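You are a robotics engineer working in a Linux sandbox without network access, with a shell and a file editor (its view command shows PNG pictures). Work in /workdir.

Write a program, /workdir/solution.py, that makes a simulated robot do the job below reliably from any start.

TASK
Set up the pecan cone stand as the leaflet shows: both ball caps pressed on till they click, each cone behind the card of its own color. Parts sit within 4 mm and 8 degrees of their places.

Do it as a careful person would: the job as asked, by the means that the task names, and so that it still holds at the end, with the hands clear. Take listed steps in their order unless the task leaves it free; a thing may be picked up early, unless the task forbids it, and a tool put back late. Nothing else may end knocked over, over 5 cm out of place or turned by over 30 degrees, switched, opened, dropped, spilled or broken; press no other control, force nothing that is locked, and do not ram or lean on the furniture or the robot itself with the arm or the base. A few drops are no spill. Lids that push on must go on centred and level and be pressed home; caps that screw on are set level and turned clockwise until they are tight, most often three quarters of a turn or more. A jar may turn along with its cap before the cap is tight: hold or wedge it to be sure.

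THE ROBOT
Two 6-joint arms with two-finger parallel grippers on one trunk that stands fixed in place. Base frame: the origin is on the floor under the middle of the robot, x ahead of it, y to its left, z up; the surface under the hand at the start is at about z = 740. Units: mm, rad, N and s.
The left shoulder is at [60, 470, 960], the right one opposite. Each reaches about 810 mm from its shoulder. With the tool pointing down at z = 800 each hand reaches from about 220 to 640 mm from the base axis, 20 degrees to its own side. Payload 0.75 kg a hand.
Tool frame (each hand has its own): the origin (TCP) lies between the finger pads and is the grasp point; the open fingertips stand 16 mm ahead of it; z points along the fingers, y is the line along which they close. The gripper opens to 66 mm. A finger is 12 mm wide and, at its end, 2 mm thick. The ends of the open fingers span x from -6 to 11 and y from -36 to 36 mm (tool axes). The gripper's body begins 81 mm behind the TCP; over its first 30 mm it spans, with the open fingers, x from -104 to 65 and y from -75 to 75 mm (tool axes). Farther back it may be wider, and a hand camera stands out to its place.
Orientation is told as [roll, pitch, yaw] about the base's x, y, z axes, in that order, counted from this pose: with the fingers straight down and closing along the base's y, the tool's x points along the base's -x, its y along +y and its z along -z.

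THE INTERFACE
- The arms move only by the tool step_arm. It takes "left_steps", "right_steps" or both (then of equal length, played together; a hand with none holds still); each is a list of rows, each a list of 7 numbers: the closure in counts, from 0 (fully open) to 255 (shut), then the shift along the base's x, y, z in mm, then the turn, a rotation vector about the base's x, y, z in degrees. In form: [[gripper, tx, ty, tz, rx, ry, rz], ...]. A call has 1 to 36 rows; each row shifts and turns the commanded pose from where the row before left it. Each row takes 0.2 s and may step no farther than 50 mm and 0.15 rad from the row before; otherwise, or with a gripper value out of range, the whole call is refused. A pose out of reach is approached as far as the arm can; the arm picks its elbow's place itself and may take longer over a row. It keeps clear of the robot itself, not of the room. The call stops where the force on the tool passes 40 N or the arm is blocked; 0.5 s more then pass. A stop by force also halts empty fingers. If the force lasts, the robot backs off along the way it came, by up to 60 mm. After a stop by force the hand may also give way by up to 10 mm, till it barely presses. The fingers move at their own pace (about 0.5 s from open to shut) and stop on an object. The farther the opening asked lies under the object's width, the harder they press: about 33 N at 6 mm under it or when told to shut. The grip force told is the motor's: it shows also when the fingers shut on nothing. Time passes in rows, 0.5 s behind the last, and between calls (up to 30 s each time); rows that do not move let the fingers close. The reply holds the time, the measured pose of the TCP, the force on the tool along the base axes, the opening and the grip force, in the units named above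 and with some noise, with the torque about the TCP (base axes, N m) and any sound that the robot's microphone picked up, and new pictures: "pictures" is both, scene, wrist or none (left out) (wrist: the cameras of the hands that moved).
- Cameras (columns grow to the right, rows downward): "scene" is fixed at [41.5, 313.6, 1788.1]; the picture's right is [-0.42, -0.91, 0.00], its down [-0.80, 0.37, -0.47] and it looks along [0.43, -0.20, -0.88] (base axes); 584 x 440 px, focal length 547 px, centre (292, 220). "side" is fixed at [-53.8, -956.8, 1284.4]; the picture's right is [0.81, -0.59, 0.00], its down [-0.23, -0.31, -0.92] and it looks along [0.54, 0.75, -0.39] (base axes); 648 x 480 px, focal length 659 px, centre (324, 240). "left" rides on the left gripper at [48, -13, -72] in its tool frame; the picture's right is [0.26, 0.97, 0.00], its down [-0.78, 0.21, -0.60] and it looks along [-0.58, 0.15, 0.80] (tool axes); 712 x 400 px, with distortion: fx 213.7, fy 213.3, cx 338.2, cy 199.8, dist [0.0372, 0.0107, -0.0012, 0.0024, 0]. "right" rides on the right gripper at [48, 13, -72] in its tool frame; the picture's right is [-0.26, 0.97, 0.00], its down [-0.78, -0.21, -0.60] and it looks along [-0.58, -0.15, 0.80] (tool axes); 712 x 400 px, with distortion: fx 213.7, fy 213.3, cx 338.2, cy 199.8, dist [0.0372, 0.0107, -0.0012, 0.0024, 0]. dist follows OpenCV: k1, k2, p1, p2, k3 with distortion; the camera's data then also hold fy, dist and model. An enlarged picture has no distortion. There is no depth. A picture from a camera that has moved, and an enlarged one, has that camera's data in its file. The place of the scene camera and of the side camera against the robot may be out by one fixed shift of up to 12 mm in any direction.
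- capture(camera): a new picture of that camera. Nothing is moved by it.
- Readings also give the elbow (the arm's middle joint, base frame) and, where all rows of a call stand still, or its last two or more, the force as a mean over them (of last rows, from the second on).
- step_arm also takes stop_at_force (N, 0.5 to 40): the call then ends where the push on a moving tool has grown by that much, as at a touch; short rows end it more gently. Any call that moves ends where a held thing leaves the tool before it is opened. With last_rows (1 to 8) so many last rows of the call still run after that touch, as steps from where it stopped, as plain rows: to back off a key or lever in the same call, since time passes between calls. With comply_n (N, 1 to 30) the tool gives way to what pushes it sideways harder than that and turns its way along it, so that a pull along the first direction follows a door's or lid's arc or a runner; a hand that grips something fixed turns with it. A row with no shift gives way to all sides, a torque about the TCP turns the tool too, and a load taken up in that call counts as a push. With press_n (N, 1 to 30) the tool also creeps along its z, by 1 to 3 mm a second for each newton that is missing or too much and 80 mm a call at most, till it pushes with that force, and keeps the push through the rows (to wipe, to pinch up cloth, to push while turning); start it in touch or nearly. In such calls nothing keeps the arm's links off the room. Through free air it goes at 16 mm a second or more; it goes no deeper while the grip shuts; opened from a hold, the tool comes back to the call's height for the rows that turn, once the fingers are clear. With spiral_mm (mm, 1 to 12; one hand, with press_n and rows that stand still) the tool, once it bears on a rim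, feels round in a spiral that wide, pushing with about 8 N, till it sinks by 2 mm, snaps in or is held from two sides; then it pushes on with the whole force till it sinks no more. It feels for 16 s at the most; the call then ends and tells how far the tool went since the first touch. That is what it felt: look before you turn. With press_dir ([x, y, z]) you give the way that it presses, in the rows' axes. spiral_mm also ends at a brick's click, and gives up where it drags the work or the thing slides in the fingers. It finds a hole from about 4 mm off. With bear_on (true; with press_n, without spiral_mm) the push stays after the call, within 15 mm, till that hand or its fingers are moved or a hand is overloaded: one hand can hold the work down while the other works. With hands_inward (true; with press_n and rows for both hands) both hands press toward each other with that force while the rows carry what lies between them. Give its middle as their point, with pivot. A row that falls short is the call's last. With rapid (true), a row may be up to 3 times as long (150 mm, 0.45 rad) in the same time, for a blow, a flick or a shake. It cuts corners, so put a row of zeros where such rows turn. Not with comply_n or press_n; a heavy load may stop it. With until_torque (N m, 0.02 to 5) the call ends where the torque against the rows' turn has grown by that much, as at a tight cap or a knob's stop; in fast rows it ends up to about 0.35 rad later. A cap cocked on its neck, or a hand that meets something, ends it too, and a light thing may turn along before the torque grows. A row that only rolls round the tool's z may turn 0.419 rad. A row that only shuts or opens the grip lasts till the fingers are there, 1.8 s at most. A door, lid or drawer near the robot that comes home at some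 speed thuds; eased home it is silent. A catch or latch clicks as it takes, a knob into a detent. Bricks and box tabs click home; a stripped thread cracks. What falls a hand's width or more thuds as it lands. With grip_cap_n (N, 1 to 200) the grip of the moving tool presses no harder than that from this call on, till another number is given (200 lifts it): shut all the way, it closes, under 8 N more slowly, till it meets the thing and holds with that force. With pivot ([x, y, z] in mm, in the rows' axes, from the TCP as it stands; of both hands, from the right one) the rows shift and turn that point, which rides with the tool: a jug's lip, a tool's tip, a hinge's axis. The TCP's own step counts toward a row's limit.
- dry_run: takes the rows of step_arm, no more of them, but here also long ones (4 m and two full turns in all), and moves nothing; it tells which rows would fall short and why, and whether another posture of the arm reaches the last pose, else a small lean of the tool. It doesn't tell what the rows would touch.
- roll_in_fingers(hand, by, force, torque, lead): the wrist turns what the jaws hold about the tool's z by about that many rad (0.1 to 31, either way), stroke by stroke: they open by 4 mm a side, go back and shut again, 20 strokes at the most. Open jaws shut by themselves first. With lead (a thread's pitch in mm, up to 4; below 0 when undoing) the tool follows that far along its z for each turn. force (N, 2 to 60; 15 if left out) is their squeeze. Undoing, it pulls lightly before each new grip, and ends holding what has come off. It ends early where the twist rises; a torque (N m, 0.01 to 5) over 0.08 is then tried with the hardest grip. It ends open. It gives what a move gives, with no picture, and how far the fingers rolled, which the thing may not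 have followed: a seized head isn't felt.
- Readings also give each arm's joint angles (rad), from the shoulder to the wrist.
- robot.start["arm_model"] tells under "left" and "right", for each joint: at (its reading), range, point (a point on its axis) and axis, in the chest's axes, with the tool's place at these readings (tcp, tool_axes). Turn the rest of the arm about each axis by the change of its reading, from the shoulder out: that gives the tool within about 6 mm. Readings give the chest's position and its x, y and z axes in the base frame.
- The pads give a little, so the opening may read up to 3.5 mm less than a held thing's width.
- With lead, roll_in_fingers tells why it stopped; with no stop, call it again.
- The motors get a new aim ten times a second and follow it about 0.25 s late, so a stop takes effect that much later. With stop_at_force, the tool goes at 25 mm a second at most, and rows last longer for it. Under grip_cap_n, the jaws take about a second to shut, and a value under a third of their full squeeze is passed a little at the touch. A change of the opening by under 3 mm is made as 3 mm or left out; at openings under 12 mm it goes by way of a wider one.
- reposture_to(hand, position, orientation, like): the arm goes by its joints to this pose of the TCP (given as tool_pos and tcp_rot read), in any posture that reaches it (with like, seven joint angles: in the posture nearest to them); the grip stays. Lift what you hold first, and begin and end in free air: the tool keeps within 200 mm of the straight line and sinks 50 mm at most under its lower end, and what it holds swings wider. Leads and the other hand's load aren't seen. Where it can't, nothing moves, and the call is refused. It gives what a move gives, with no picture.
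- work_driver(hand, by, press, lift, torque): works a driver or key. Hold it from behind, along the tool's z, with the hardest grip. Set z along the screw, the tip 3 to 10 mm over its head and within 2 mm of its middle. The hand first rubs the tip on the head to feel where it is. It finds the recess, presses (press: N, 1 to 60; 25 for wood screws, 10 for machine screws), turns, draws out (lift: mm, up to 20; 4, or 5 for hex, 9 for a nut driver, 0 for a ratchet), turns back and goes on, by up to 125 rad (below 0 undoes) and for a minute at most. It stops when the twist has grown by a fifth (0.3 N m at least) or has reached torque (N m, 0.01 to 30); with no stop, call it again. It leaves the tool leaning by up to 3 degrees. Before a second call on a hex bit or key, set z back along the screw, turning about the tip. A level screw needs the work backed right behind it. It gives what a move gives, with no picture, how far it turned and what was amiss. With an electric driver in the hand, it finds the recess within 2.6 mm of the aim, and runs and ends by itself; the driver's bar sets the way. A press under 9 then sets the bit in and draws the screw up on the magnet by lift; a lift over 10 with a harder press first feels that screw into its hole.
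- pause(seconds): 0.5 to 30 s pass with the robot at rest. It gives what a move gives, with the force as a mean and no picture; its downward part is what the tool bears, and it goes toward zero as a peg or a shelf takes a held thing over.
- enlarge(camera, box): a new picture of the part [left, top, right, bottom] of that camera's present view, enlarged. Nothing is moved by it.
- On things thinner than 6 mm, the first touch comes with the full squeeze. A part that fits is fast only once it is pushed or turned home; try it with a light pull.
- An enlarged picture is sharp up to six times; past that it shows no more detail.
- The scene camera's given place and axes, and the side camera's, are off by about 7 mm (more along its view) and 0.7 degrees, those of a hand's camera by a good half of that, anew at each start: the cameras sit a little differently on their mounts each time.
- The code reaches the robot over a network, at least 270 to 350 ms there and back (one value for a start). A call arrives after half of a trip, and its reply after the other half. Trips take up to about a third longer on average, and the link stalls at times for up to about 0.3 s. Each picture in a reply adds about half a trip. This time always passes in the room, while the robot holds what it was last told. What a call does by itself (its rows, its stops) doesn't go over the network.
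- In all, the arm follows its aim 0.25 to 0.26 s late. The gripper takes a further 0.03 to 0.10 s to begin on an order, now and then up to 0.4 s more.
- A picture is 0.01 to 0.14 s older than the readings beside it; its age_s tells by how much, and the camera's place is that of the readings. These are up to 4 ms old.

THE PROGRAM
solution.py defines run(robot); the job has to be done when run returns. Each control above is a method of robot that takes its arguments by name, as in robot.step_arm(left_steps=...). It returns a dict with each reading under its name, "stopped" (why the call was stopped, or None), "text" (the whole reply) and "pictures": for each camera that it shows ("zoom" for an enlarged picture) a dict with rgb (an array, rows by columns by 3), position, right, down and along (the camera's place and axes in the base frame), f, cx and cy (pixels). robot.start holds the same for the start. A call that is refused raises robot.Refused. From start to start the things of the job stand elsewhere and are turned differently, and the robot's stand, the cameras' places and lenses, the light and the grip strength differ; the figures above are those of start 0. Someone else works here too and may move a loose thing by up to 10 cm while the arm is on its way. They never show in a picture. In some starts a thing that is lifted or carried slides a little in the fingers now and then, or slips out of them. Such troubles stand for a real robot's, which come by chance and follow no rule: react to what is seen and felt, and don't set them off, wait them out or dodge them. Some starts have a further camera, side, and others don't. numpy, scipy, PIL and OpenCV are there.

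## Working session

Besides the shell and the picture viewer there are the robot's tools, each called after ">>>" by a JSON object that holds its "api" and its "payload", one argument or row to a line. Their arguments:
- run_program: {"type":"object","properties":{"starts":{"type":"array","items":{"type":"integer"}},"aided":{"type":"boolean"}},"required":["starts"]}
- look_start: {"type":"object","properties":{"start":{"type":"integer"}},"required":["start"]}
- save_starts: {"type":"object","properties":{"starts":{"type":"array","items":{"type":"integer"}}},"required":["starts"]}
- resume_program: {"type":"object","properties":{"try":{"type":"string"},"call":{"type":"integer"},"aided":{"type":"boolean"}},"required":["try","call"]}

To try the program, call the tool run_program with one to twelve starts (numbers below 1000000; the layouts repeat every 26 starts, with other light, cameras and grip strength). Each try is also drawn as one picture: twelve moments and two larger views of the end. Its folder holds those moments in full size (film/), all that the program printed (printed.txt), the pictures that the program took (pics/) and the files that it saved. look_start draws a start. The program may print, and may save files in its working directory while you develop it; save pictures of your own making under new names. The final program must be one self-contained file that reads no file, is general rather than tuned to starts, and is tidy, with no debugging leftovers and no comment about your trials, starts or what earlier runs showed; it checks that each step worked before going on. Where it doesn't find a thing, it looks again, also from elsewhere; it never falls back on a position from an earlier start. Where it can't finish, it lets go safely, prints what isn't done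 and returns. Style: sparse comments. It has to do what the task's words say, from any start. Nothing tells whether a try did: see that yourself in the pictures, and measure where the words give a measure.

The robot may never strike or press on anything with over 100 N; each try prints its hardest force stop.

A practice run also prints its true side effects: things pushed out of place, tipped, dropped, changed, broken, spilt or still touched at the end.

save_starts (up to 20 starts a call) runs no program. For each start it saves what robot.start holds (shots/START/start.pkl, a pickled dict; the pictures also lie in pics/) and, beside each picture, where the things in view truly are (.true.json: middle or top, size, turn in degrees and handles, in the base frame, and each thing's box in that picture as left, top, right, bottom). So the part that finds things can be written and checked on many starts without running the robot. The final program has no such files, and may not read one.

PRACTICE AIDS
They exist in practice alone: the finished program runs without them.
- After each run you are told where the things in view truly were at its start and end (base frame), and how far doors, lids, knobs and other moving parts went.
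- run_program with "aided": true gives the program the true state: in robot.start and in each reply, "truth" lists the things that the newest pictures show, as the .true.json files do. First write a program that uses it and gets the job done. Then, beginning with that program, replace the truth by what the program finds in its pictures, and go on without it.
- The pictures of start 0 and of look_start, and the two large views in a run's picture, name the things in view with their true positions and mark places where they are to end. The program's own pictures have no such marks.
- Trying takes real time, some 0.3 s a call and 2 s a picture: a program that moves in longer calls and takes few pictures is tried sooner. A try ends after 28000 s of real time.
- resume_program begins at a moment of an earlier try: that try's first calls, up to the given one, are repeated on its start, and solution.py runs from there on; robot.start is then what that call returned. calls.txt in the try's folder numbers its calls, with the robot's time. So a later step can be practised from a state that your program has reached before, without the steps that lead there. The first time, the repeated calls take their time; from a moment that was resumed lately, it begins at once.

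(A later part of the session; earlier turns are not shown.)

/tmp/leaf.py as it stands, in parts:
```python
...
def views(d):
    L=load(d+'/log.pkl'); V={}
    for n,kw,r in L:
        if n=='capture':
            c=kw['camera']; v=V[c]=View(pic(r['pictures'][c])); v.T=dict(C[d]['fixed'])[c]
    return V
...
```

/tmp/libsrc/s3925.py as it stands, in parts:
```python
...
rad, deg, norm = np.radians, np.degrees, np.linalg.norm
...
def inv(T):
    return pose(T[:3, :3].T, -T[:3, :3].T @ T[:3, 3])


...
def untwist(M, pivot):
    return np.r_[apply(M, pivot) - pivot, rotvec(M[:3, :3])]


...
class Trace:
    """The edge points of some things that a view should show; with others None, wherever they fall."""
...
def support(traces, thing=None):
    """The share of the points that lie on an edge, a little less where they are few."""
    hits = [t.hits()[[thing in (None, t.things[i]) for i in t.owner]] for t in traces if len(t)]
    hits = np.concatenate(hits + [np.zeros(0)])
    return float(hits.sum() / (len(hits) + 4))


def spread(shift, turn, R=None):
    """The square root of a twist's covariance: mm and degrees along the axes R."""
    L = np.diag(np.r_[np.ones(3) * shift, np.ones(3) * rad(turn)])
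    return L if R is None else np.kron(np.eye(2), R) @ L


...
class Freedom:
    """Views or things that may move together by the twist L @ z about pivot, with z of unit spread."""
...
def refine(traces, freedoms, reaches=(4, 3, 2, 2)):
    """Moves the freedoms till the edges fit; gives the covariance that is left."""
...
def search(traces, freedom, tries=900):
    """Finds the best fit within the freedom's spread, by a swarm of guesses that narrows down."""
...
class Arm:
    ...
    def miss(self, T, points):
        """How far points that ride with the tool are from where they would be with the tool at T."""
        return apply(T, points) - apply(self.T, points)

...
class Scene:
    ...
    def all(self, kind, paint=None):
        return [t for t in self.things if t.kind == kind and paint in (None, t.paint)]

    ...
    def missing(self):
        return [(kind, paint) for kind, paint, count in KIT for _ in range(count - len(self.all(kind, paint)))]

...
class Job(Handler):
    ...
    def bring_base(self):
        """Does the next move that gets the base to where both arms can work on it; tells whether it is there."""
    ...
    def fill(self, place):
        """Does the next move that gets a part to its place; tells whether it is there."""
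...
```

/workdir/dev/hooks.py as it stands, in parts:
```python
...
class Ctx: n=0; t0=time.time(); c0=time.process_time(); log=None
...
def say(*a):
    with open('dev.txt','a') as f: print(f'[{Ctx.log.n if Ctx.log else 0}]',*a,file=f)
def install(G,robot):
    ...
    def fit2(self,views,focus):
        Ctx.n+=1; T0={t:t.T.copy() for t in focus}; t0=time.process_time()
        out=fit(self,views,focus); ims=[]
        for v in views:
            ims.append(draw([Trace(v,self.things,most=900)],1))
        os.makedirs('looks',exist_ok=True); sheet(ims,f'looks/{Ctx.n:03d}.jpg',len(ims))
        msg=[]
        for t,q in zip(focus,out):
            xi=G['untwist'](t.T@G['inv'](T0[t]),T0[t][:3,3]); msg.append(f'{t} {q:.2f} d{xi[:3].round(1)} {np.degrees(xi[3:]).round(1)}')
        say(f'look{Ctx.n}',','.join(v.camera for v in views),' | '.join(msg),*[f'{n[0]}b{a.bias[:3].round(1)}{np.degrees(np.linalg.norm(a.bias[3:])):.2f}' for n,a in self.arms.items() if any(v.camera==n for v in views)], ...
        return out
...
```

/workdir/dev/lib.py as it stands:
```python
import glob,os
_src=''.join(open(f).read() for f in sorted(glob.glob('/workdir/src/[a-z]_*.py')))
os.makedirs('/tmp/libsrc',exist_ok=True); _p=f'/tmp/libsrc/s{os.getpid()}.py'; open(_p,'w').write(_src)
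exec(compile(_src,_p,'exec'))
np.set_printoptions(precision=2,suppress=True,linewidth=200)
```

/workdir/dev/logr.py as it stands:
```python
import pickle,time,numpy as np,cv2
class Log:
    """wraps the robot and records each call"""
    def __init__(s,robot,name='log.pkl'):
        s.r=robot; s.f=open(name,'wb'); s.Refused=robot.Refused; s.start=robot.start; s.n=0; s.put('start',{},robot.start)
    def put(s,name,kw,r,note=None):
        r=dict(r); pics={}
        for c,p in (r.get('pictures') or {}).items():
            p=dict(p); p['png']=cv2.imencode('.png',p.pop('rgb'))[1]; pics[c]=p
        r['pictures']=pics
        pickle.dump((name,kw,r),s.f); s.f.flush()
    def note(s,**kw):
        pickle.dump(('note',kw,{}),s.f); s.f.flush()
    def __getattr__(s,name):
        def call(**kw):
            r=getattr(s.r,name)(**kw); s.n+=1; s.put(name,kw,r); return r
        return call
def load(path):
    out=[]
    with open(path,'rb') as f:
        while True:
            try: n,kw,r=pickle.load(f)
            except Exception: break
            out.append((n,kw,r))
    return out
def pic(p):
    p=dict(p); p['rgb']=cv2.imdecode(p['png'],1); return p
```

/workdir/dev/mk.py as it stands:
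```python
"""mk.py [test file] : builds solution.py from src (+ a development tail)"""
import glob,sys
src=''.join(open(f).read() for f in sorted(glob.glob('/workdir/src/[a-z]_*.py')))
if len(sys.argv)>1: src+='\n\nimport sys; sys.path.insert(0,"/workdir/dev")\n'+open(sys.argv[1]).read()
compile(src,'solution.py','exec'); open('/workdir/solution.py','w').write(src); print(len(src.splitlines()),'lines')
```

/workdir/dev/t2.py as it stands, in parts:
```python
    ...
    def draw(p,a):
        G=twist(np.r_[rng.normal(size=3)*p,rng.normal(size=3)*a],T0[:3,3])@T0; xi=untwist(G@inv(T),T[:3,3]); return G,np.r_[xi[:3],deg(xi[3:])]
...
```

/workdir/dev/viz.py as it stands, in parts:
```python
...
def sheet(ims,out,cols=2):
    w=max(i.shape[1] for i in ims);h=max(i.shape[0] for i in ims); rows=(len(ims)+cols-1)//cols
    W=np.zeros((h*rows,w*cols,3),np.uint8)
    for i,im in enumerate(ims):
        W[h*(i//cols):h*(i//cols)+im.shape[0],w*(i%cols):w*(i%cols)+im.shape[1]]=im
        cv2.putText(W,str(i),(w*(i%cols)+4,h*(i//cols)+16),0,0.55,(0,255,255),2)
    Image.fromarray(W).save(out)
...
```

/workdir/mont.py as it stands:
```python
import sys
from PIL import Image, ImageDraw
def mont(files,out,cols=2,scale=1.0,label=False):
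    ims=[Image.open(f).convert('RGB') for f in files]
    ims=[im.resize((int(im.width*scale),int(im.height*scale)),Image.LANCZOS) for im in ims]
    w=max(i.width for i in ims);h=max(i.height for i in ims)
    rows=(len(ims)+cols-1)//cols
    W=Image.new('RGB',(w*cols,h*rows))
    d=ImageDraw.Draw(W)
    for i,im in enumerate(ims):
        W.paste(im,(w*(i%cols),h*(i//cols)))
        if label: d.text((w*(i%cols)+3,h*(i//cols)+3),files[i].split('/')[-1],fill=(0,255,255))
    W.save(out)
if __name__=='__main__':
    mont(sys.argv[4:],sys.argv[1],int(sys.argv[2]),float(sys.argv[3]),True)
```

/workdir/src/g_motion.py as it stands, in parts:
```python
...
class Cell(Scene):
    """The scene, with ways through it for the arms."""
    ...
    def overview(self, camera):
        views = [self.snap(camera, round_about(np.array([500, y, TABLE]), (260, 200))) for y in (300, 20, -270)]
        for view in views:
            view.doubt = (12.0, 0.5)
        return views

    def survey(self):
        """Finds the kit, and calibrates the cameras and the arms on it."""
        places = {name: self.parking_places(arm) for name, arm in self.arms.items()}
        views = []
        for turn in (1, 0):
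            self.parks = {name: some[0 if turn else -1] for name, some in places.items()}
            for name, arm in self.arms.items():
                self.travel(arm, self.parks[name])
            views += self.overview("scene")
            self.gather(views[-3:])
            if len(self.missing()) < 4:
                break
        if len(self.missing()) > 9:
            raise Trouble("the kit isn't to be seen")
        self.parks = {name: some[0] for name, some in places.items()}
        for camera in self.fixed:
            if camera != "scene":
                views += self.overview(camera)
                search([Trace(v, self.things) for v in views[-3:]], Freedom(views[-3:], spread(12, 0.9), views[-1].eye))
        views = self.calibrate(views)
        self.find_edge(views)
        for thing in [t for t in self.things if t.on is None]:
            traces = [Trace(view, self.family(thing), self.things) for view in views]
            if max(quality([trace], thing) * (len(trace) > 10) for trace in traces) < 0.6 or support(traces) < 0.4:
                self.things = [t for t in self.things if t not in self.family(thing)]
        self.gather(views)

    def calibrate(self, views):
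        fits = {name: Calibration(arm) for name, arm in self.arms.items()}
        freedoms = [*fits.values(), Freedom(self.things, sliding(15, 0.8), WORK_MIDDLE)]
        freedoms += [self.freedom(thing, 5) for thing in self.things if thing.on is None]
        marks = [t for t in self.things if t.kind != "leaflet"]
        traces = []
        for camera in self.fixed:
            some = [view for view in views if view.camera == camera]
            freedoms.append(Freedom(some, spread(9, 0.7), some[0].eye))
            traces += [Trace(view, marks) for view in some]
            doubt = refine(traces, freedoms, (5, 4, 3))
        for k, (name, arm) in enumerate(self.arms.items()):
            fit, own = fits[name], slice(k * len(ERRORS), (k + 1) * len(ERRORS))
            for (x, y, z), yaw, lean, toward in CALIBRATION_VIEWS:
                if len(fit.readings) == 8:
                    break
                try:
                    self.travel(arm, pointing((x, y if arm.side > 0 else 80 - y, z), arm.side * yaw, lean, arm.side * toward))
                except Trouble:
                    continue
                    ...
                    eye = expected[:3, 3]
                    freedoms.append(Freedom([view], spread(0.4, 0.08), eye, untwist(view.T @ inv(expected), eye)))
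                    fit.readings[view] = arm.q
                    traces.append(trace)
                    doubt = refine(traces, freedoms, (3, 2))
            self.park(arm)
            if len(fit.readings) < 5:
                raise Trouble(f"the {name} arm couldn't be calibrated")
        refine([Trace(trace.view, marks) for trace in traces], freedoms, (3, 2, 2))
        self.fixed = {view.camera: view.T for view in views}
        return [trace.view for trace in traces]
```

```bash
cd /workdir; head -5 runs/018_start0/calls.txt; tail -3 runs/018_start0/calls.txt; tail -2 runs/018_start0/dev.txt; ls runs/018_start0; python3 - <<'E'
import sys; sys.path.insert(0,'dev')
from logr import load
L=load('runs/018_start0/log.pkl'); print(len(L)); print(L[-1][2]['text']); print(L[-1][2].keys()); print([ (k,type(v)) for k,v in L[0][2].items()])
E
```

```text
1 1.1 s reposture_to
2 5.4 s step_arm
3 6.5 s reposture_to
4 9.8 s step_arm
5 10.2 s enlarge
83 204.2 s step_arm
84 206.2 s step_arm
85 212.0 s step_arm
[82] look10 left,scene base 0.97 d[1.6 0.6 0. ] [0.  0.  0.5] lb[ 0.5 -0.4  0.7]0.19 0.3s
[82] [30, 50, 0, 0, 0, 0.65] miss [[ 4.67  7.7  -0.6 ]] base err [ -9.99 -13.06   0.  ] -4.0090377019211365 w 10.3 [-10.9, 4.2, 3.8] [-0.12, -0.27, -0.44]
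calls.txt
dev.txt
film
film.png
log.pkl
looks
pics
printed.txt
solution.py
86
time_s: 212.0
left_tool_pos: [325.0, 440.8, 1068.6]
left_tcp_rot: [-0.054, 0.005, -0.121]
left_contact_force: [6.4, -0.5, 2.9]
left_moment: [0.1, -0.18, 0.02]
left_gripper_width: 17.3
left_grip_force: 0.0
left_joint angles: [0.07, -0.3, 0.0, 1.859, 0.054, 1.592, -0.051]
left_elbow: [28.1, 471.9, 1264.3]
right_tool_pos: [327.4, -521.5, 1069.1]
right_tcp_rot: [-0.039, 0.007, -0.125]
right_contact_force: [0.0, 0.2, 0.4]
right_moment: [-0.01, 0.02, 0.0]
right_gripper_width: 65.9
right_grip_force: 0.0
right_joint angles: [-0.162, -0.284, 0.0, 1.841, -0.038, 1.59, -0.038]
right_elbow: [32.9, -466.0, 1265.0]
left joints allow a turn about the tool's z of: [2.967, -2.967]
chest position: [0.1, 0.2, 959.9]
chest axes: [[1.0, 0.0, 0.0], [0.0, 1.0, 0.0], [0.0, 0.0, 1.0]]
dict_keys(['stopped', 'text', 'time_s', 'left_tool_pos', 'left_tcp_rot', 'left_contact_force', 'left_moment', 'left_gripper_width', 'left_grip_force', 'left_joint angles', 'left_elbow', 'right_tool_pos', 'right_tcp_rot', 'right_contact_force', 'right_moment', 'right_gripper_width', 'right_grip_force', 'right_joint angles', 'right_elbow', "left joints allow a turn about the tool's z of", 'chest position', 'chest axes', 'pictures'])
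[('stopped', <class 'NoneType'>), ('text', <class 'str'>), ('time_s', <class 'float'>), ('left_tool_pos', <class 'list'>), ('left_tcp_rot', <class 'list'>), ('left_contact_force', <class 'list'>), ('left_moment', <class 'list'>), ('left_gripper_width', <class 'float'>), ('left_grip_force', <class 'float'>), ('left_joint angles', <class 'list'>), ('left_elbow', <class 'list'>), ('right_tool_pos', <class 'list'>), ('right_tcp_rot', <class 'list'>), ('right_contact_force', <class 'list'>), ('right_moment', <class 'list'>), ('right_gripper_width', <class 'float'>), ('right_grip_force', <class 'float'>), ('right_joint angles', <class 'list'>), ('right_elbow', <class 'list'>), ('chest position', <class 'list'>), ('chest axes', <class 'list'>), ('pictures', <class 'dict'>), ('arm_model', <class 'dict'>)]
```

```bash
cd /workdir; cat >> dev/hooks.py <<'E'

class P(pickle.Pickler):
    def persistent_id(s,o):
        G=Ctx.G
        if o is Ctx.log: return ('robot',)
        if isinstance(o,type) and G.get(o.__name__) is o and o.__module__==G['Thing'].__module__: return ('class',o.__name__)
        if isinstance(o,G['Shape']):
            for k,v in G['SHAPES'].items():
                if v is o: return ('shape',k)
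class U(pickle.Unpickler):
    def persistent_load(s,p): return Ctx.log if p[0]=='robot' else Ctx.G[p[1]] if p[0]=='class' else Ctx.G['SHAPES'][p[1]]
def checkpoint(job,what=''):
    os.makedirs('ck',exist_ok=True); lenses=job.lenses
    for l in lenses.values():
        for a in ('rgb','smooth','distances','paints'): l.__dict__.pop(a,None)
    with open(f'ck/{Ctx.log.n}.pkl','wb') as f: P(f).dump(job)
    say('CHECKPOINT',what,f'wall {time.time()-Ctx.t0:.0f}s')
def restore(path):
    Ctx.log.n=int(os.path.basename(path)[:-4])
    with open(path,'rb') as f: return U(f).load()
def trace(G):
    """log the skills"""
    Ctx.G=G; Job,Arm=G['Job'],G['Arm']
    def wrap(cls,name,before=None,after=None):
        f=getattr(cls,name)
        def g(self,*a,**k):
            if before: say(name,before(self,*a,**k))
            r=f(self,*a,**k)
            if after: say(name,after(self,r,*a,**k))
            return r
        setattr(cls,name,g)
    lean=lambda T:f'{np.degrees(np.arccos(-T[2,2])):.0f}'
    wrap(Job,'grasp',lambda s,arm,t,h,*a:f'{arm.name} {t} at {t.T[:3,3].round(0)} lean {lean(t.T@h)}')
    wrap(Job,'lay',lambda s,arm,T:f'{T[:3,3].round(0)}')
    wrap(Job,'put_up',lambda s,arm,p:f'{arm.name} {p.name}')
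    wrap(Job,'slide',lambda s,t,way:f'{t} {len(way)} to {way[-1][:2,3].round(0)} {np.degrees(G["yaw_of"](way[-1])):.0f}')
    wrap(Arm,'set_fingers',None,lambda s,r,w,*a:f'{w} -> {s.width}')
    wrap(Arm,'push',None,lambda s,r,*f:f'{f} at {s.T[:3,3].round(1)} F {Ctx.log.last[s.name+"_contact_force"]} w {s.width} {"CLICK" if "click" in s.heard else ""}')
    wrap(Arm,'move',None,lambda s,r,*p,**k:f'miss {s.miss(p[-1],[G["TIP"]])[0].round(1)} {np.degrees(G["rotvec"](p[-1][:3,:3]@s.T[:3,:3].T)).round(1)} z {s.T[2,3]:.1f} F {Ctx.log.last[s.name+"_contact_force"]}')
E
python3 - <<'E'
p='/workdir/dev/logr.py'; s=open(p).read()
s=s.replace("s.n+=1; s.put(name,kw,r); return r","""s.n+=1; s.put(name,kw,r); s.last=r
            odd=[l for l in r.get('text','').split('\\n') if l and not l.startswith(('time_s','left_','right_','chest','left j','right j'))]
            if name!='enlarge' and (odd or r.get('stopped')):
                with open('dev.txt','a') as f: print(f'[{s.n}] !!',r.get('stopped'),odd,file=f)
            return r""")
open(p,'w').write(s)
E
cat > dev/t4.py <<'E'
import hooks,os,traceback
from hooks import say
def run(robot):
    robot=hooks.install(globals(),robot); hooks.trace(globals())
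    cfg={}; exec(open('/workdir/dev/cfg.py').read(),cfg)
    try:
        if robot.start['time_s']>0: job=hooks.restore(cfg['RESUME'])
        else:
            job=Job(robot); job.survey(); job.ground.thing=job.all('base')[0]; say('missing',job.missing(),'edge',job.edge); hooks.checkpoint(job,'survey')
        if not job.places[0].thing:
            while not job.bring_base(): hooks.checkpoint(job,'base')
        for place in job.places:
            if place.name==cfg['STOP']: break
            while not place.thing:
                job.fill(place); hooks.checkpoint(job,place.name)
    except Exception: say(traceback.format_exc()); print(traceback.format_exc())
E
echo "STOP='left ball cap'; RESUME=''" > dev/cfg.py; python3 dev/mk.py dev/t4.py
```

```text
1999 lines
```

>>> {"api": "run_program", "payload": {
  "starts": [0]
}}

```text
start 0: the program ran to its end; ended at 233 s after 78 calls; force stops 0; side effects: cs shelf1 is still touched; picture: runs/019_start0/film.png
truly, at the start (base frame, mm): stand base middle [592.0, 70.0, 748.0], turned -85.0 degrees; end board middle [510.0, -123.0, 812.0], turned -86.0 degrees; cone shelf middle [355.0, 70.0, 745.0], turned -90.0 degrees; sign post middle [558.0, -220.0, 788.0], turned -86.0 degrees; end board middle [513.0, -173.0, 812.0], turned -86.0 degrees; cone shelf middle [441.0, 55.0, 745.0], turned -92.0 degrees; sign post middle [474.0, -225.0, 788.0], turned -86.0 degrees; sign board middle [516.0, -409.0, 762.0], turned -164.0 degrees; red pecan cone middle [455.0, 255.0, 753.0], turned -90.0 degrees; red pecan cone middle [615.0, 331.0, 753.0], turned -90.0 degrees; red flavor card middle [524.0, -286.0, 766.0], turned -86.0 degrees; green pecan cone middle [455.0, 331.0, 753.0],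 turned -90.0 degrees; green pecan cone middle [615.0, 407.0, 753.0], turned -90.0 degrees; green flavor card middle [572.0, -283.0, 766.0], turned -86.0 degrees; blue pecan cone middle [455.0, 407.0, 753.0], turned -90.0 degrees; blue pecan cone middle [615.0, 255.0, 753.0], turned -90.0 degrees
truly, at the end (base frame, mm): stand base middle [592.0, 70.0, 748.0], turned -85.0 degrees; end board middle [510.0, -123.0, 812.0], turned -86.0 degrees; cone shelf middle [330.0, 348.0, 745.0], turned 90.0 degrees; sign post middle [558.0, -220.0, 788.0], turned -86.0 degrees; end board middle [513.0, -173.0, 812.0], turned -86.0 degrees; cone shelf middle [331.0, 348.0, 782.0], turned 90.0 degrees; sign post middle [474.0, -225.0, 788.0], turned -86.0 degrees; sign board middle [516.0, -409.0, 762.0], turned -164.0 degrees; red pecan cone middle [455.0, 255.0, 753.0], turned -90.0 degrees; red pecan cone middle [615.0, 331.0, 753.0], turned -90.0 degrees; red flavor card middle [524.0, -286.0, 766.0], turned -86.0 degrees; green pecan cone middle [455.0, 331.0, 753.0], turned -90.0 degrees; green pecan cone middle [615.0, 407.0, 753.0], turned -90.0 degrees; green flavor card middle [572.0, -283.0, 766.0], turned -86.0 degrees; blue pecan cone middle [455.0, 407.0, 753.0], turned -90.0 degrees; blue pecan cone middle [615.0, 255.0, 753.0], turned -90.0 degrees
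Traceback (most recent call last):
  File "solution.py", line 1994, in run
    while not job.bring_base(): hooks.checkpoint(job,'base')
              ~~~~~~~~~~~~~~^^
  File "solution.py", line 1894, in bring_base
    self.lay(arm, stop)
    ~~~~~~~~^^^^^^^^^^^
  File "/workdir/dev/hooks.py", line 57, in g
    r=f(self,*a,**k)
  File "solution.py", line 1721, in lay
    self.line_up(arm, lambda: tool(12), [TIP], 2.0, lambda first: self.watch_held(arm, P, first))
    ~~~~~~~~~~~~^^^^^^^^^^^^^^^^^^^^^^^^^^^^^^^^^^^^^^^^^^^^^^^^^^^^^^^^^^^^^^^^^^^^^^^^^^^^^^^^^
  File "solution.py", line 1666, in line_up
    look(attempt == 0)
    ~~~~^^^^^^^^^^^^^^
  File "solution.py", line 1721, in <lambda>
    self.line_up(arm, lambda: tool(12), [TIP], 2.0, lambda first: self.watch_held(arm, P, first))
                                                                  ~~~~~~~~~~~~~~~^^^^^^^^^^^^^^^
  File "solution.py", line 1713, in watch_held
    self.sight([arm.name, *self.fixed], P, {arm.held: 3 if first else 1, **{t: 4 if first else 1 for t in others}})
    ~~~~~~~~~~^^^^^^^^^^^^^^^^^^^^^^^^^^^^^^^^^^^^^^^^^^^^^^^^^^^^^^^^^^^^^^^^^^^^^^^^^^^^^^^^^^^^^^^^^^^^^^^^^^^^^
  File "solution.py", line 1659, in sight
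    raise Trouble(f"the {thing} isn't to be seen where it should be")
<run_path>.Trouble: the shelf isn't to be seen where it should be
```

```bash
cd /workdir; cat runs/019_start0/dev.txt | head -70; ls runs/019_start0/looks
```

```text
[44] missing [] edge 294.0
[44] CHECKPOINT survey wall 128s
[44] grasp left shelf at [357.  73. 740.] lean 10
[45] set_fingers 66 -> 65.9
[47] look1 left shelf 0.95 d[ 0.1 -0.1  0. ] [0. 0. 0.] lb[ 0.5 -0.2 -0.4]0.17 0.1s
[48] move miss [-0.3  0.9 -0.8] [-0.1  0.1  0.2] z 760.5 F [-3.1, 4.2, 3.3]
[49] set_fingers 0 -> 53.0
[50] move miss [ 2.8 -0.7  5.8] [-0.4 -0.5  0.3] z 767.5 F [0.3, -0.2, -7.1]
[51] move miss [ 2.  -0.5  5.2] [-0.6 -0.3 -0. ] z 782.3 F [-0.2, 0.0, -7.6]
[51] lay [330. 352. 740.]
[56] look2 left,scene,side shelf 0.55 d[1.4 0.1 1.4] [-1.1  0.7  0.2] lb[ 2.3 -0.5  1.2]0.89 1.4s
[57] move miss [ 0.4 -0.2  0.5] [0.2 0.1 0.3] z 771.8 F [-4.8, 3.2, 2.3]
[60] look3 left,scene,side shelf 0.56 d[ 0.7 -0.2  0.1] [ 0.3 -0.3  0.1] lb[ 3.  -0.7  1.1]0.45 1.2s
[61] move miss [-1.6  1.  -2.8] [-0.   0.4 -0.1] z 760.8 F [-6.7, 2.8, 15.1]
[62] set_fingers 66 -> 65.9
[63] move miss [-1.6  0.6 -1.5] [0.  0.3 0.1] z 792.4 F [-1.3, 1.0, -6.2]
[64] look4 left shelf 0.90 d[ 1.7 -0.3  0. ] [ 0.  0. -0.] lb[ 1.6 -0.4  0.5]0.15 0.1s
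[64] CHECKPOINT base wall 197s
[64] grasp left shelf at [443.  58. 740.] lean 10
[65] set_fingers 66 -> 65.9
[67] look5 left shelf 0.98 d[ 0.2 -0.   0. ] [0.  0.  0.1] lb[-0.4 -0.  -0.8]0.27 0.1s
[68] move miss [ 1.9  0.4 -0. ] [-0.2  0.1  0.2] z 788.6 F [-9.1, 8.2, 2.4]
[69] look6 left shelf 0.98 d[0.1 0.  0. ] [0. 0. 0.] lb[-0.3 -0.  -0.8]0.23 0.1s
[70] move miss [ 0.3  1.  -0.8] [ 0.1 -0.   0.1] z 759.3 F [-2.2, 1.1, 3.4]
[71] set_fingers 0 -> 53.0
[72] move miss [ 2.7 -2.1  7.5] [-0.7 -0.8 -0.1] z 764.7 F [3.7, -3.2, -6.2]
[73] move miss [ 0.8 -0.3  6. ] [-0.2 -0.5 -0.2] z 778.8 F [-0.3, -1.0, -6.5]
[73] lay [332. 352. 750.]
[78] look7 left,scene,side shelf 0.44 d[ 1.3 -0.1  0.1] [1.4 0.4 0.1] lb[ 0.3 -0.8 -0.2]0.85 1.5s
[78] Traceback (most recent call last):
  File "solution.py", line 1994, in run
    while not job.bring_base(): hooks.checkpoint(job,'base')
              ~~~~~~~~~~~~~~^^
  File "solution.py", line 1894, in bring_base
    self.lay(arm, stop)
    ~~~~~~~~^^^^^^^^^^^
  File "/workdir/dev/hooks.py", line 57, in g
    r=f(self,*a,**k)
  File "solution.py", line 1721, in lay
    self.line_up(arm, lambda: tool(12), [TIP], 2.0, lambda first: self.watch_held(arm, P, first))
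    ~~~~~~~~~~~~^^^^^^^^^^^^^^^^^^^^^^^^^^^^^^^^^^^^^^^^^^^^^^^^^^^^^^^^^^^^^^^^^^^^^^^^^^^^^^^^^
  File "solution.py", line 1666, in line_up
    look(attempt == 0)
    ~~~~^^^^^^^^^^^^^^
  File "solution.py", line 1721, in <lambda>
    self.line_up(arm, lambda: tool(12), [TIP], 2.0, lambda first: self.watch_held(arm, P, first))
                                                                  ~~~~~~~~~~~~~~~^^^^^^^^^^^^^^^
  File "solution.py", line 1713, in watch_held
    self.sight([arm.name, *self.fixed], P, {arm.held: 3 if first else 1, **{t: 4 if first else 1 for t in others}})
    ~~~~~~~~~~^^^^^^^^^^^^^^^^^^^^^^^^^^^^^^^^^^^^^^^^^^^^^^^^^^^^^^^^^^^^^^^^^^^^^^^^^^^^^^^^^^^^^^^^^^^^^^^^^^^^^
  File "solution.py", line 1659, in sight
    raise Trouble(f"the {thing} isn't to be seen where it should be")
<run_path>.Trouble: the shelf isn't to be seen where it should be

001.jpg
002.jpg
003.jpg
004.jpg
005.jpg
006.jpg
007.jpg
```

```bash
cd /workdir; python3 mont.py /tmp/a.png 1 1 runs/019_start0/looks/00{1,2,7}.jpg
```

```text
(no output)
```

View /tmp/a.png

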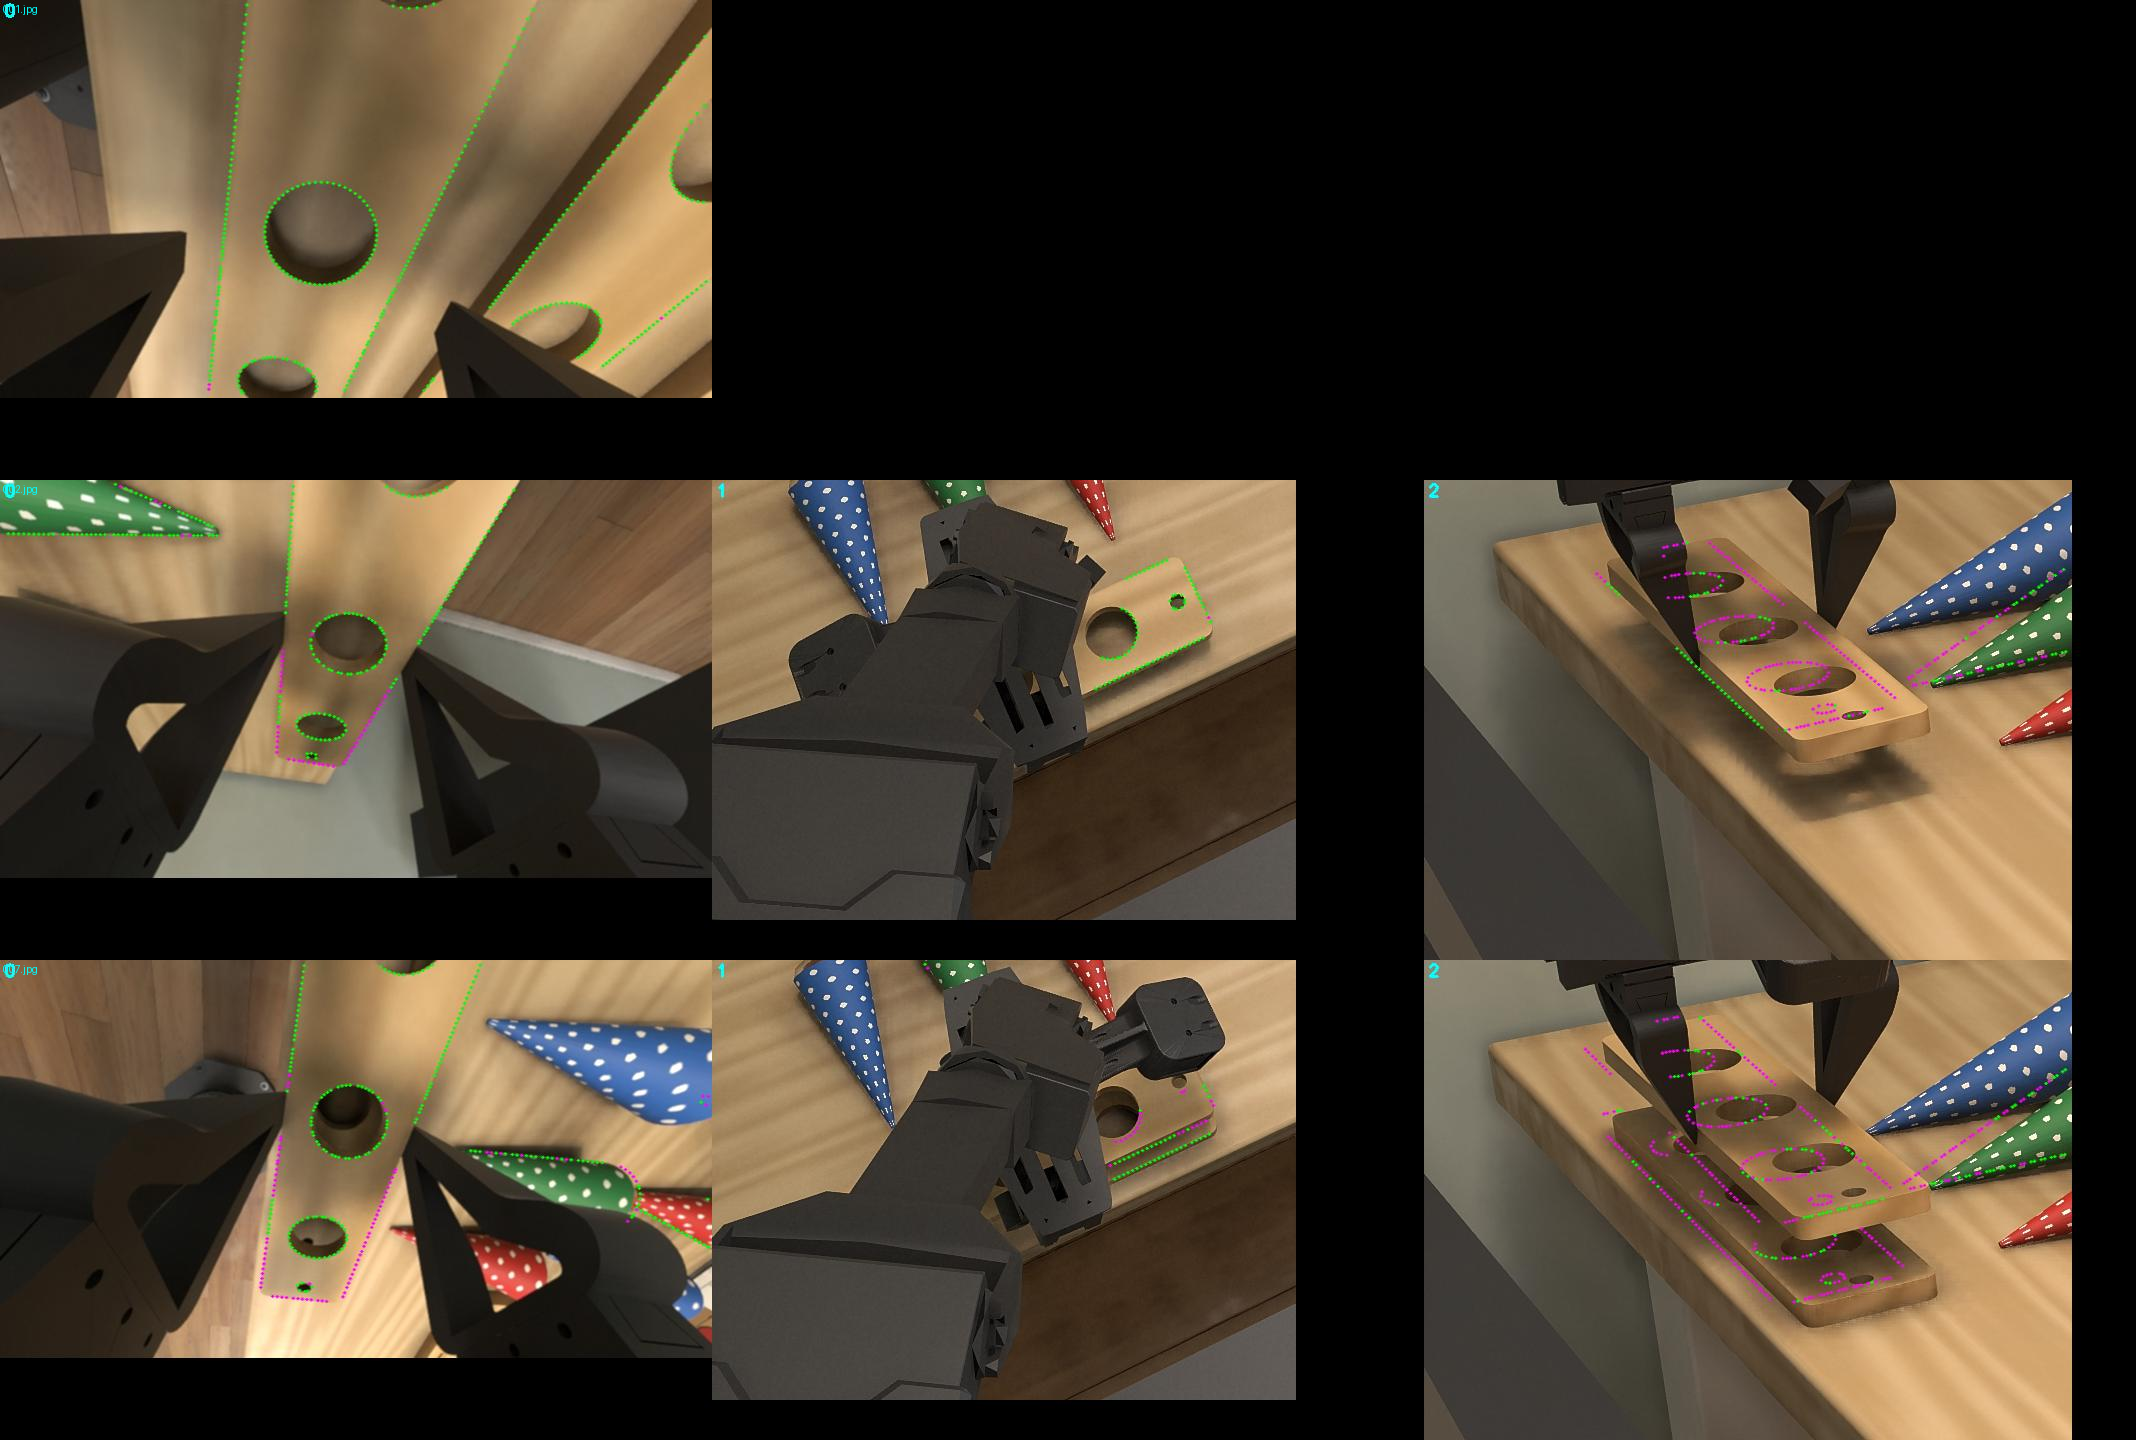

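```bash
cd /workdir; cat > dev/replay.py <<'E'
"""feeds a logged try back to the program"""
from logr import load,pic
class Replay:
    class Refused(Exception): pass
    def __init__(s,run,first=0):
        s.L=load(f'/workdir/runs/{run}/log.pkl'); s.start=s.get(0); s.n=first; s.i=first
    def get(s,i):
        r=dict(s.L[i][2]); r['pictures']={k:pic(p) for k,p in r['pictures'].items()}; return r
    def __getattr__(s,name):
        def call(**kw):
            s.i+=1; s.n+=1
            if s.i>=len(s.L) or s.L[s.i][0]!=name: raise StopIteration(f'call {s.i} {name}')
            s.last=s.get(s.i); return s.last
        return call
E
cat > /tmp/t.py <<'E'
import sys,time; sys.path.insert(0,'dev')
from lib import *; from replay import Replay; from viz import *
cal=Cell.calibrate; ims=[]
def cal2(self,views):
    for v in views[-3:]: ims.append(draw([Trace(v,self.things)],1))
    print(untwist(views[-1].T@inv(self.fixed['side']),views[-1].eye)*[1,1,1,57,57,57])
    T0=self.fixed['side']; out=cal(self,views)
    print(untwist(views[-1].T@inv(T0),views[-1].eye)*[1,1,1,57,57,57])
    for v in views[-3:]: ims.append(draw([Trace(v,self.things)],1))
    print([round(support([Trace(v,self.things)]),2) for v in out])
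    return out
Cell.calibrate=cal2
c=Cell(Replay('019_start0')); c.survey()
sheet(ims,'/tmp/a.png',3)
E
python3 /tmp/t.py
```

```text
[ 44.68 -30.59   4.15  -0.26   0.19   0.58]
[ 24.13 -22.09  10.61  -0.37   0.43  -0.07]
[0.98, 0.95, 0.94, 0.31, 0.33, 0.39, 0.87, 0.86, 0.92, 0.92, 0.95, 0.93, 0.96, 0.9, 0.87, 0.83, 0.87, 0.91, 0.92, 0.89, 0.96, 0.92]
```

View /tmp/a.png

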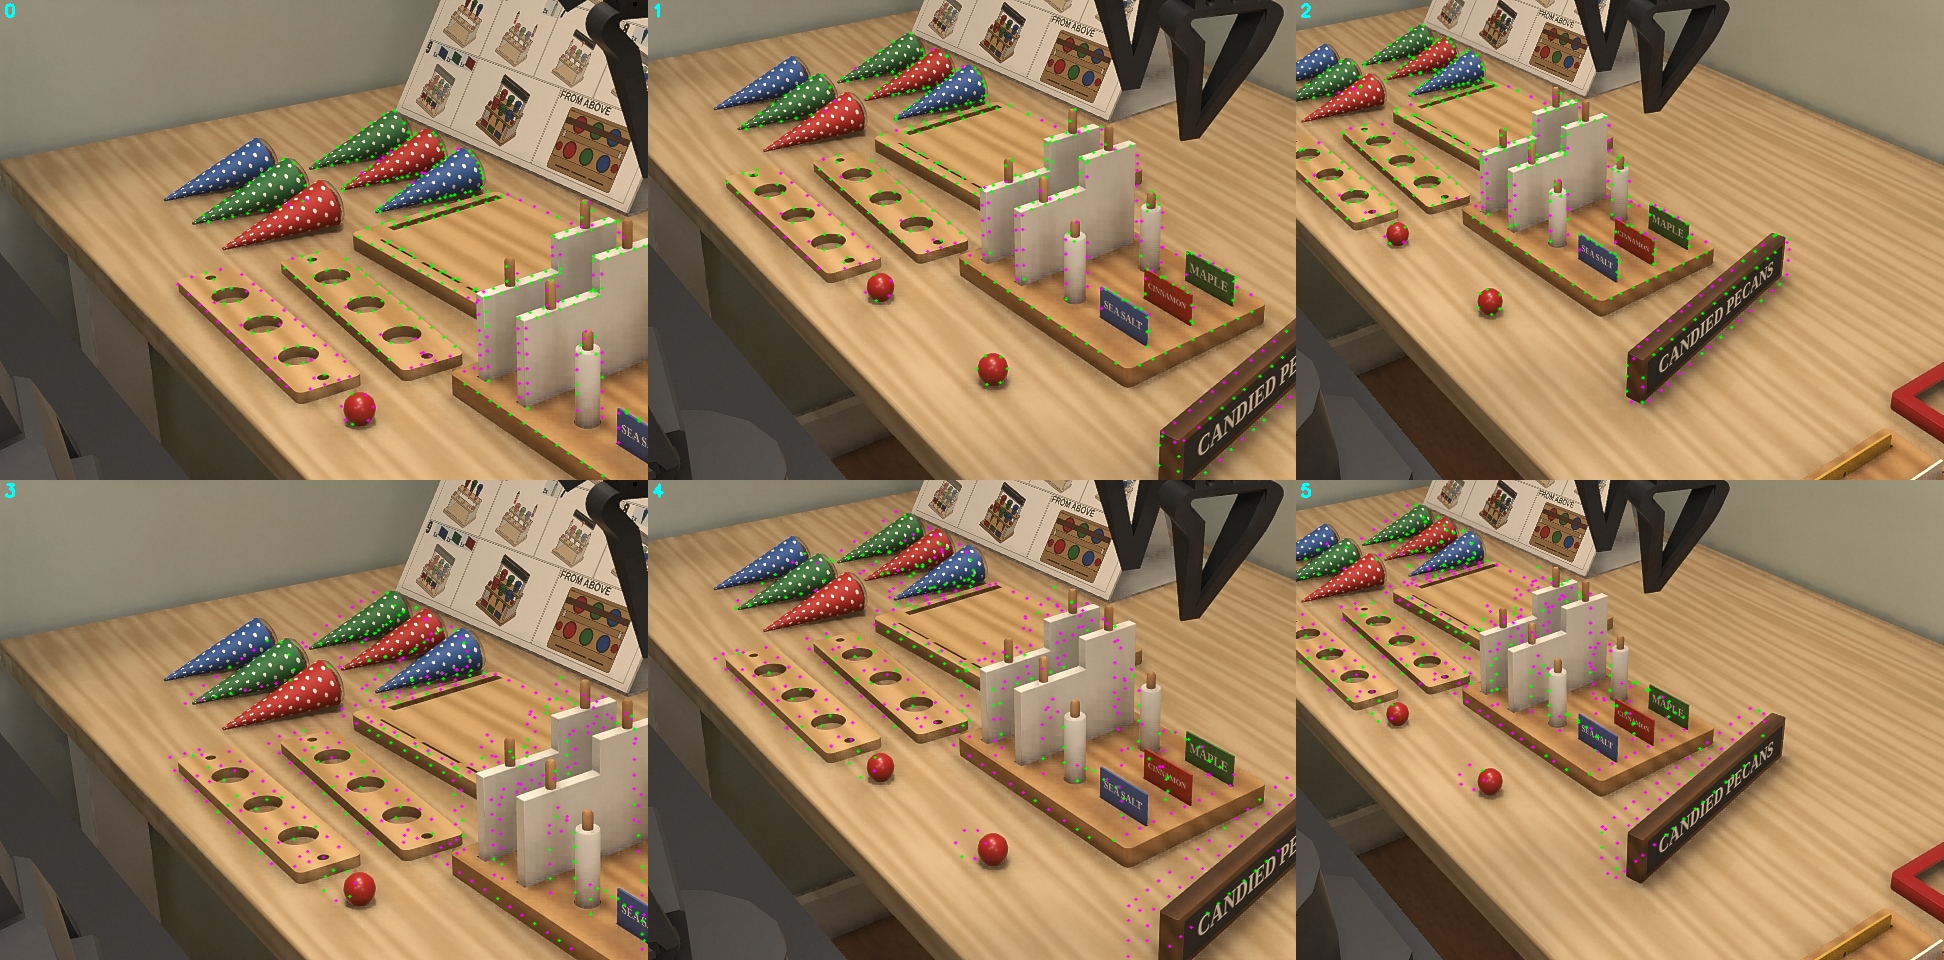

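```bash
cd /workdir; python3 - <<'E'
p='src/g_motion.py'; s=open(p).read()
s=s.replace('''        for camera in self.fixed:
            if camera != "scene":
                views += self.overview(camera)
                search([Trace(v, self.things) for v in views[-3:]], Freedom(views[-3:], spread(12, 0.9), views[-1].eye))
        views = self.calibrate(views)
''','''        views = self.calibrate(views)
''')
s=s.replace('''        traces = []
        for camera in self.fixed:
            some = [view for view in views if view.camera == camera]
            freedoms.append(Freedom(some, spread(9, 0.7), some[0].eye))
            traces += [Trace(view, marks) for view in some]
            doubt = refine(traces, freedoms, (5, 4, 3))
''','''        freedoms.append(Freedom(views, spread(9, 0.7), views[0].eye))
        traces = [Trace(view, marks) for view in views]
        doubt = refine(traces, freedoms, (5, 4, 3))
''')
s=s.replace('''        refine([Trace(trace.view, marks) for trace in traces], freedoms, (3, 2, 2))
        self.fixed = {view.camera: view.T for view in views}
        return [trace.view for trace in traces]
''','''        for camera in self.fixed.keys() - {"scene"}:
            some = [Trace(view, marks) for view in self.overview(camera)]
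            free = Freedom([trace.view for trace in some], spread(10, 0.7), self.fixed[camera][:3, 3])
            search(some, free, 1500)
            refine(some, [free], (5, 4, 3, 2))
            if support(some) > 0.6:
                freedoms.append(free)
                traces += some
        views = [trace.view for trace in traces]
        refine([Trace(view, marks) for view in views], freedoms, (3, 2, 2))
        self.fixed = {view.camera: view.T for view in views if view.camera in self.fixed}
        return views
''')
open(p,'w').write(s)
p='dev/hooks.py'; s=open(p).read()
s=s.replace("""    say('CHECKPOINT'""","""    r=Ctx.log.lastmove; np.save(f'ck/{Ctx.log.n}.npy',np.r_[r['left_tool_pos'],r['right_tool_pos'],r['left_tcp_rot'],r['right_tcp_rot'],r['time_s']/300])
    say('CHECKPOINT'""")
s=s.replace("""def restore(path):
""","""def restore(path=None):
    import glob
    r=Ctx.log.start; sig=np.r_[r['left_tool_pos'],r['right_tool_pos'],r['left_tcp_rot'],r['right_tcp_rot'],r['time_s']/300]
    d,path=min((np.linalg.norm(np.load(f)-sig),f[:-3]+'pkl') for f in glob.glob('/workdir/runs/*/ck/*.npy')); say('resume',path,d)
""")
s=s.replace("say(f'look{Ctx.n}',','.join(v.camera for v in views),","say(f'look{Ctx.n}',','.join(f\"{v.camera}{G['support']([Trace(v,self.things)]):.2f}\" for v in views),")
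open(p,'w').write(s)
p='dev/logr.py'; s=open(p).read()
s=s.replace("s.last=r\n","s.last=r\n            if 'left_tool_pos' in r: s.lastmove=r\n").replace("s.n=0; s.put","s.n=0; s.lastmove=s.last=robot.start; s.put")
open(p,'w').write(s)
E
sed -i "s/hooks.restore(cfg\['RESUME'\])/hooks.restore()/; s/; print(traceback.format_exc())/; print(traceback.format_exc()[-200:])/" dev/t4.py; python3 dev/mk.py dev/t4.py
```

```text
2001 lines
```

>>> {"api": "run_program", "payload": {
  "starts": [0,27]
}}

```text
start 0: the program ran to its end; ended at 733 s after 366 calls; force stops 0; side effects: none; picture: runs/020_start0/film.png
truly, at the start (base frame, mm): stand base middle [592.0, 70.0, 748.0], turned -85.0 degrees; end board middle [510.0, -123.0, 812.0], turned -86.0 degrees; cone shelf middle [355.0, 70.0, 745.0], turned -90.0 degrees; sign post middle [558.0, -220.0, 788.0], turned -86.0 degrees; end board middle [513.0, -173.0, 812.0], turned -86.0 degrees; cone shelf middle [441.0, 55.0, 745.0], turned -92.0 degrees; sign post middle [474.0, -225.0, 788.0], turned -86.0 degrees; sign board middle [516.0, -409.0, 762.0], turned -164.0 degrees; red pecan cone middle [455.0, 255.0, 753.0], turned -90.0 degrees; red pecan cone middle [615.0, 331.0, 753.0], turned -90.0 degrees; red flavor card middle [524.0, -286.0, 766.0], turned -86.0 degrees; green pecan cone middle [455.0, 331.0, 753.0], turned -90.0 degrees; green pecan cone middle [615.0, 407.0, 753.0], turned -90.0 degrees; green flavor card middle [572.0, -283.0, 766.0], turned -86.0 degrees; blue pecan cone middle [455.0, 407.0, 753.0], turned -90.0 degrees; blue pecan cone middle [615.0, 255.0, 753.0], turned -90.0 degrees
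truly, at the end (base frame, mm): stand base middle [433.0, 34.0, 748.0], turned -3.0 degrees; end board middle [545.0, 43.0, 812.0], turned -3.0 degrees; cone shelf middle [432.0, 13.0, 833.0], turned -3.0 degrees; sign post middle [557.0, -220.0, 788.0], turned -86.0 degrees; end board middle [322.0, 54.0, 812.0], turned -3.0 degrees; cone shelf middle [432.0, 13.0, 843.0], turned -3.0 degrees; sign post middle [473.0, -226.0, 788.0], turned -86.0 degrees; sign board middle [516.0, -409.0, 762.0], turned -164.0 degrees; red pecan cone middle [455.0, 255.0, 753.0], turned -90.0 degrees; red pecan cone middle [615.0, 331.0, 753.0], turned -90.0 degrees; red flavor card middle [523.0, -287.0, 766.0], turned -86.0 degrees; green pecan cone middle [455.0, 331.0, 753.0], turned -90.0 degrees; green pecan cone middle [615.0, 407.0, 753.0], turned -90.0 degrees; green flavor card middle [571.0, -283.0, 766.0], turned -86.0 degrees; blue pecan cone middle [455.0, 407.0, 753.0], turned -90.0 degrees; blue pecan cone middle [615.0, 255.0, 753.0], turned -90.0 degrees
^^^^^^^^^^^^^^^^^^^^^
  File "solution.py", line 1661, in sight
    raise Trouble(f"the {thing} isn't to be seen where it should be")
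<run_path>.Trouble: the shelf isn't to be seen where it should be

start 27: the program ran to its end; ended at 246 s after 72 calls; force stops 0; side effects: none; picture: runs/020_start27/film.png
truly, at the start (base frame, mm): stand base middle [558.0, 71.0, 748.0], turned -90.0 degrees; end board middle [506.0, -129.0, 812.0], turned -90.0 degrees; cone shelf middle [290.0, 131.0, 745.0], turned -91.0 degrees; sign post middle [548.0, -229.0, 788.0], turned -90.0 degrees; end board middle [506.0, -179.0, 812.0], turned -90.0 degrees; cone shelf middle [400.0, 61.0, 745.0], turned -88.0 degrees; sign post middle [464.0, -230.0, 788.0], turned -90.0 degrees; sign board middle [754.0, -259.0, 762.0], turned -35.0 degrees; red pecan cone middle [405.0, 255.0, 753.0], turned -90.0 degrees; red pecan cone middle [565.0, 331.0, 753.0], turned -90.0 degrees; red flavor card middle [510.0, -293.0, 766.0], turned -90.0 degrees; green pecan cone middle [405.0, 331.0, 753.0], turned -90.0 degrees; green pecan cone middle [565.0, 407.0, 753.0], turned -90.0 degrees; green flavor card middle [558.0, -293.0, 766.0], turned -90.0 degrees; blue pecan cone middle [405.0, 407.0, 753.0], turned -90.0 degrees; blue pecan cone middle [565.0, 255.0, 753.0], turned -90.0 degrees
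truly, at the end (base frame, mm): stand base middle [558.0, 71.0, 748.0], turned -90.0 degrees; end board middle [506.0, -129.0, 812.0], turned -90.0 degrees; cone shelf middle [290.0, 131.0, 745.0], turned -91.0 degrees; sign post middle [548.0, -229.0, 788.0], turned -90.0 degrees; end board middle [506.0, -179.0, 812.0], turned -90.0 degrees; cone shelf middle [277.0, 353.0, 751.0], turned 91.0 degrees; sign post middle [464.0, -230.0, 788.0], turned -90.0 degrees; sign board middle [754.0, -259.0, 762.0], turned -35.0 degrees; red pecan cone middle [405.0, 255.0, 753.0], turned -90.0 degrees; red pecan cone middle [565.0, 331.0, 753.0], turned -90.0 degrees; red flavor card middle [510.0, -293.0, 766.0], turned -90.0 degrees; green pecan cone middle [405.0, 331.0, 753.0], turned -90.0 degrees; green pecan cone middle [565.0, 407.0, 753.0], turned -90.0 degrees; green flavor card middle [558.0, -293.0, 766.0], turned -90.0 degrees; blue pecan cone middle [405.0, 407.0, 753.0], turned -90.0 degrees; blue pecan cone middle [565.0, 255.0, 753.0], turned -90.0 degrees
^^^^^^^^^^^^^^^^^^^^^
  File "solution.py", line 1661, in sight
    raise Trouble(f"the {thing} isn't to be seen where it should be")
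<run_path>.Trouble: the shelf isn't to be seen where it should be
```

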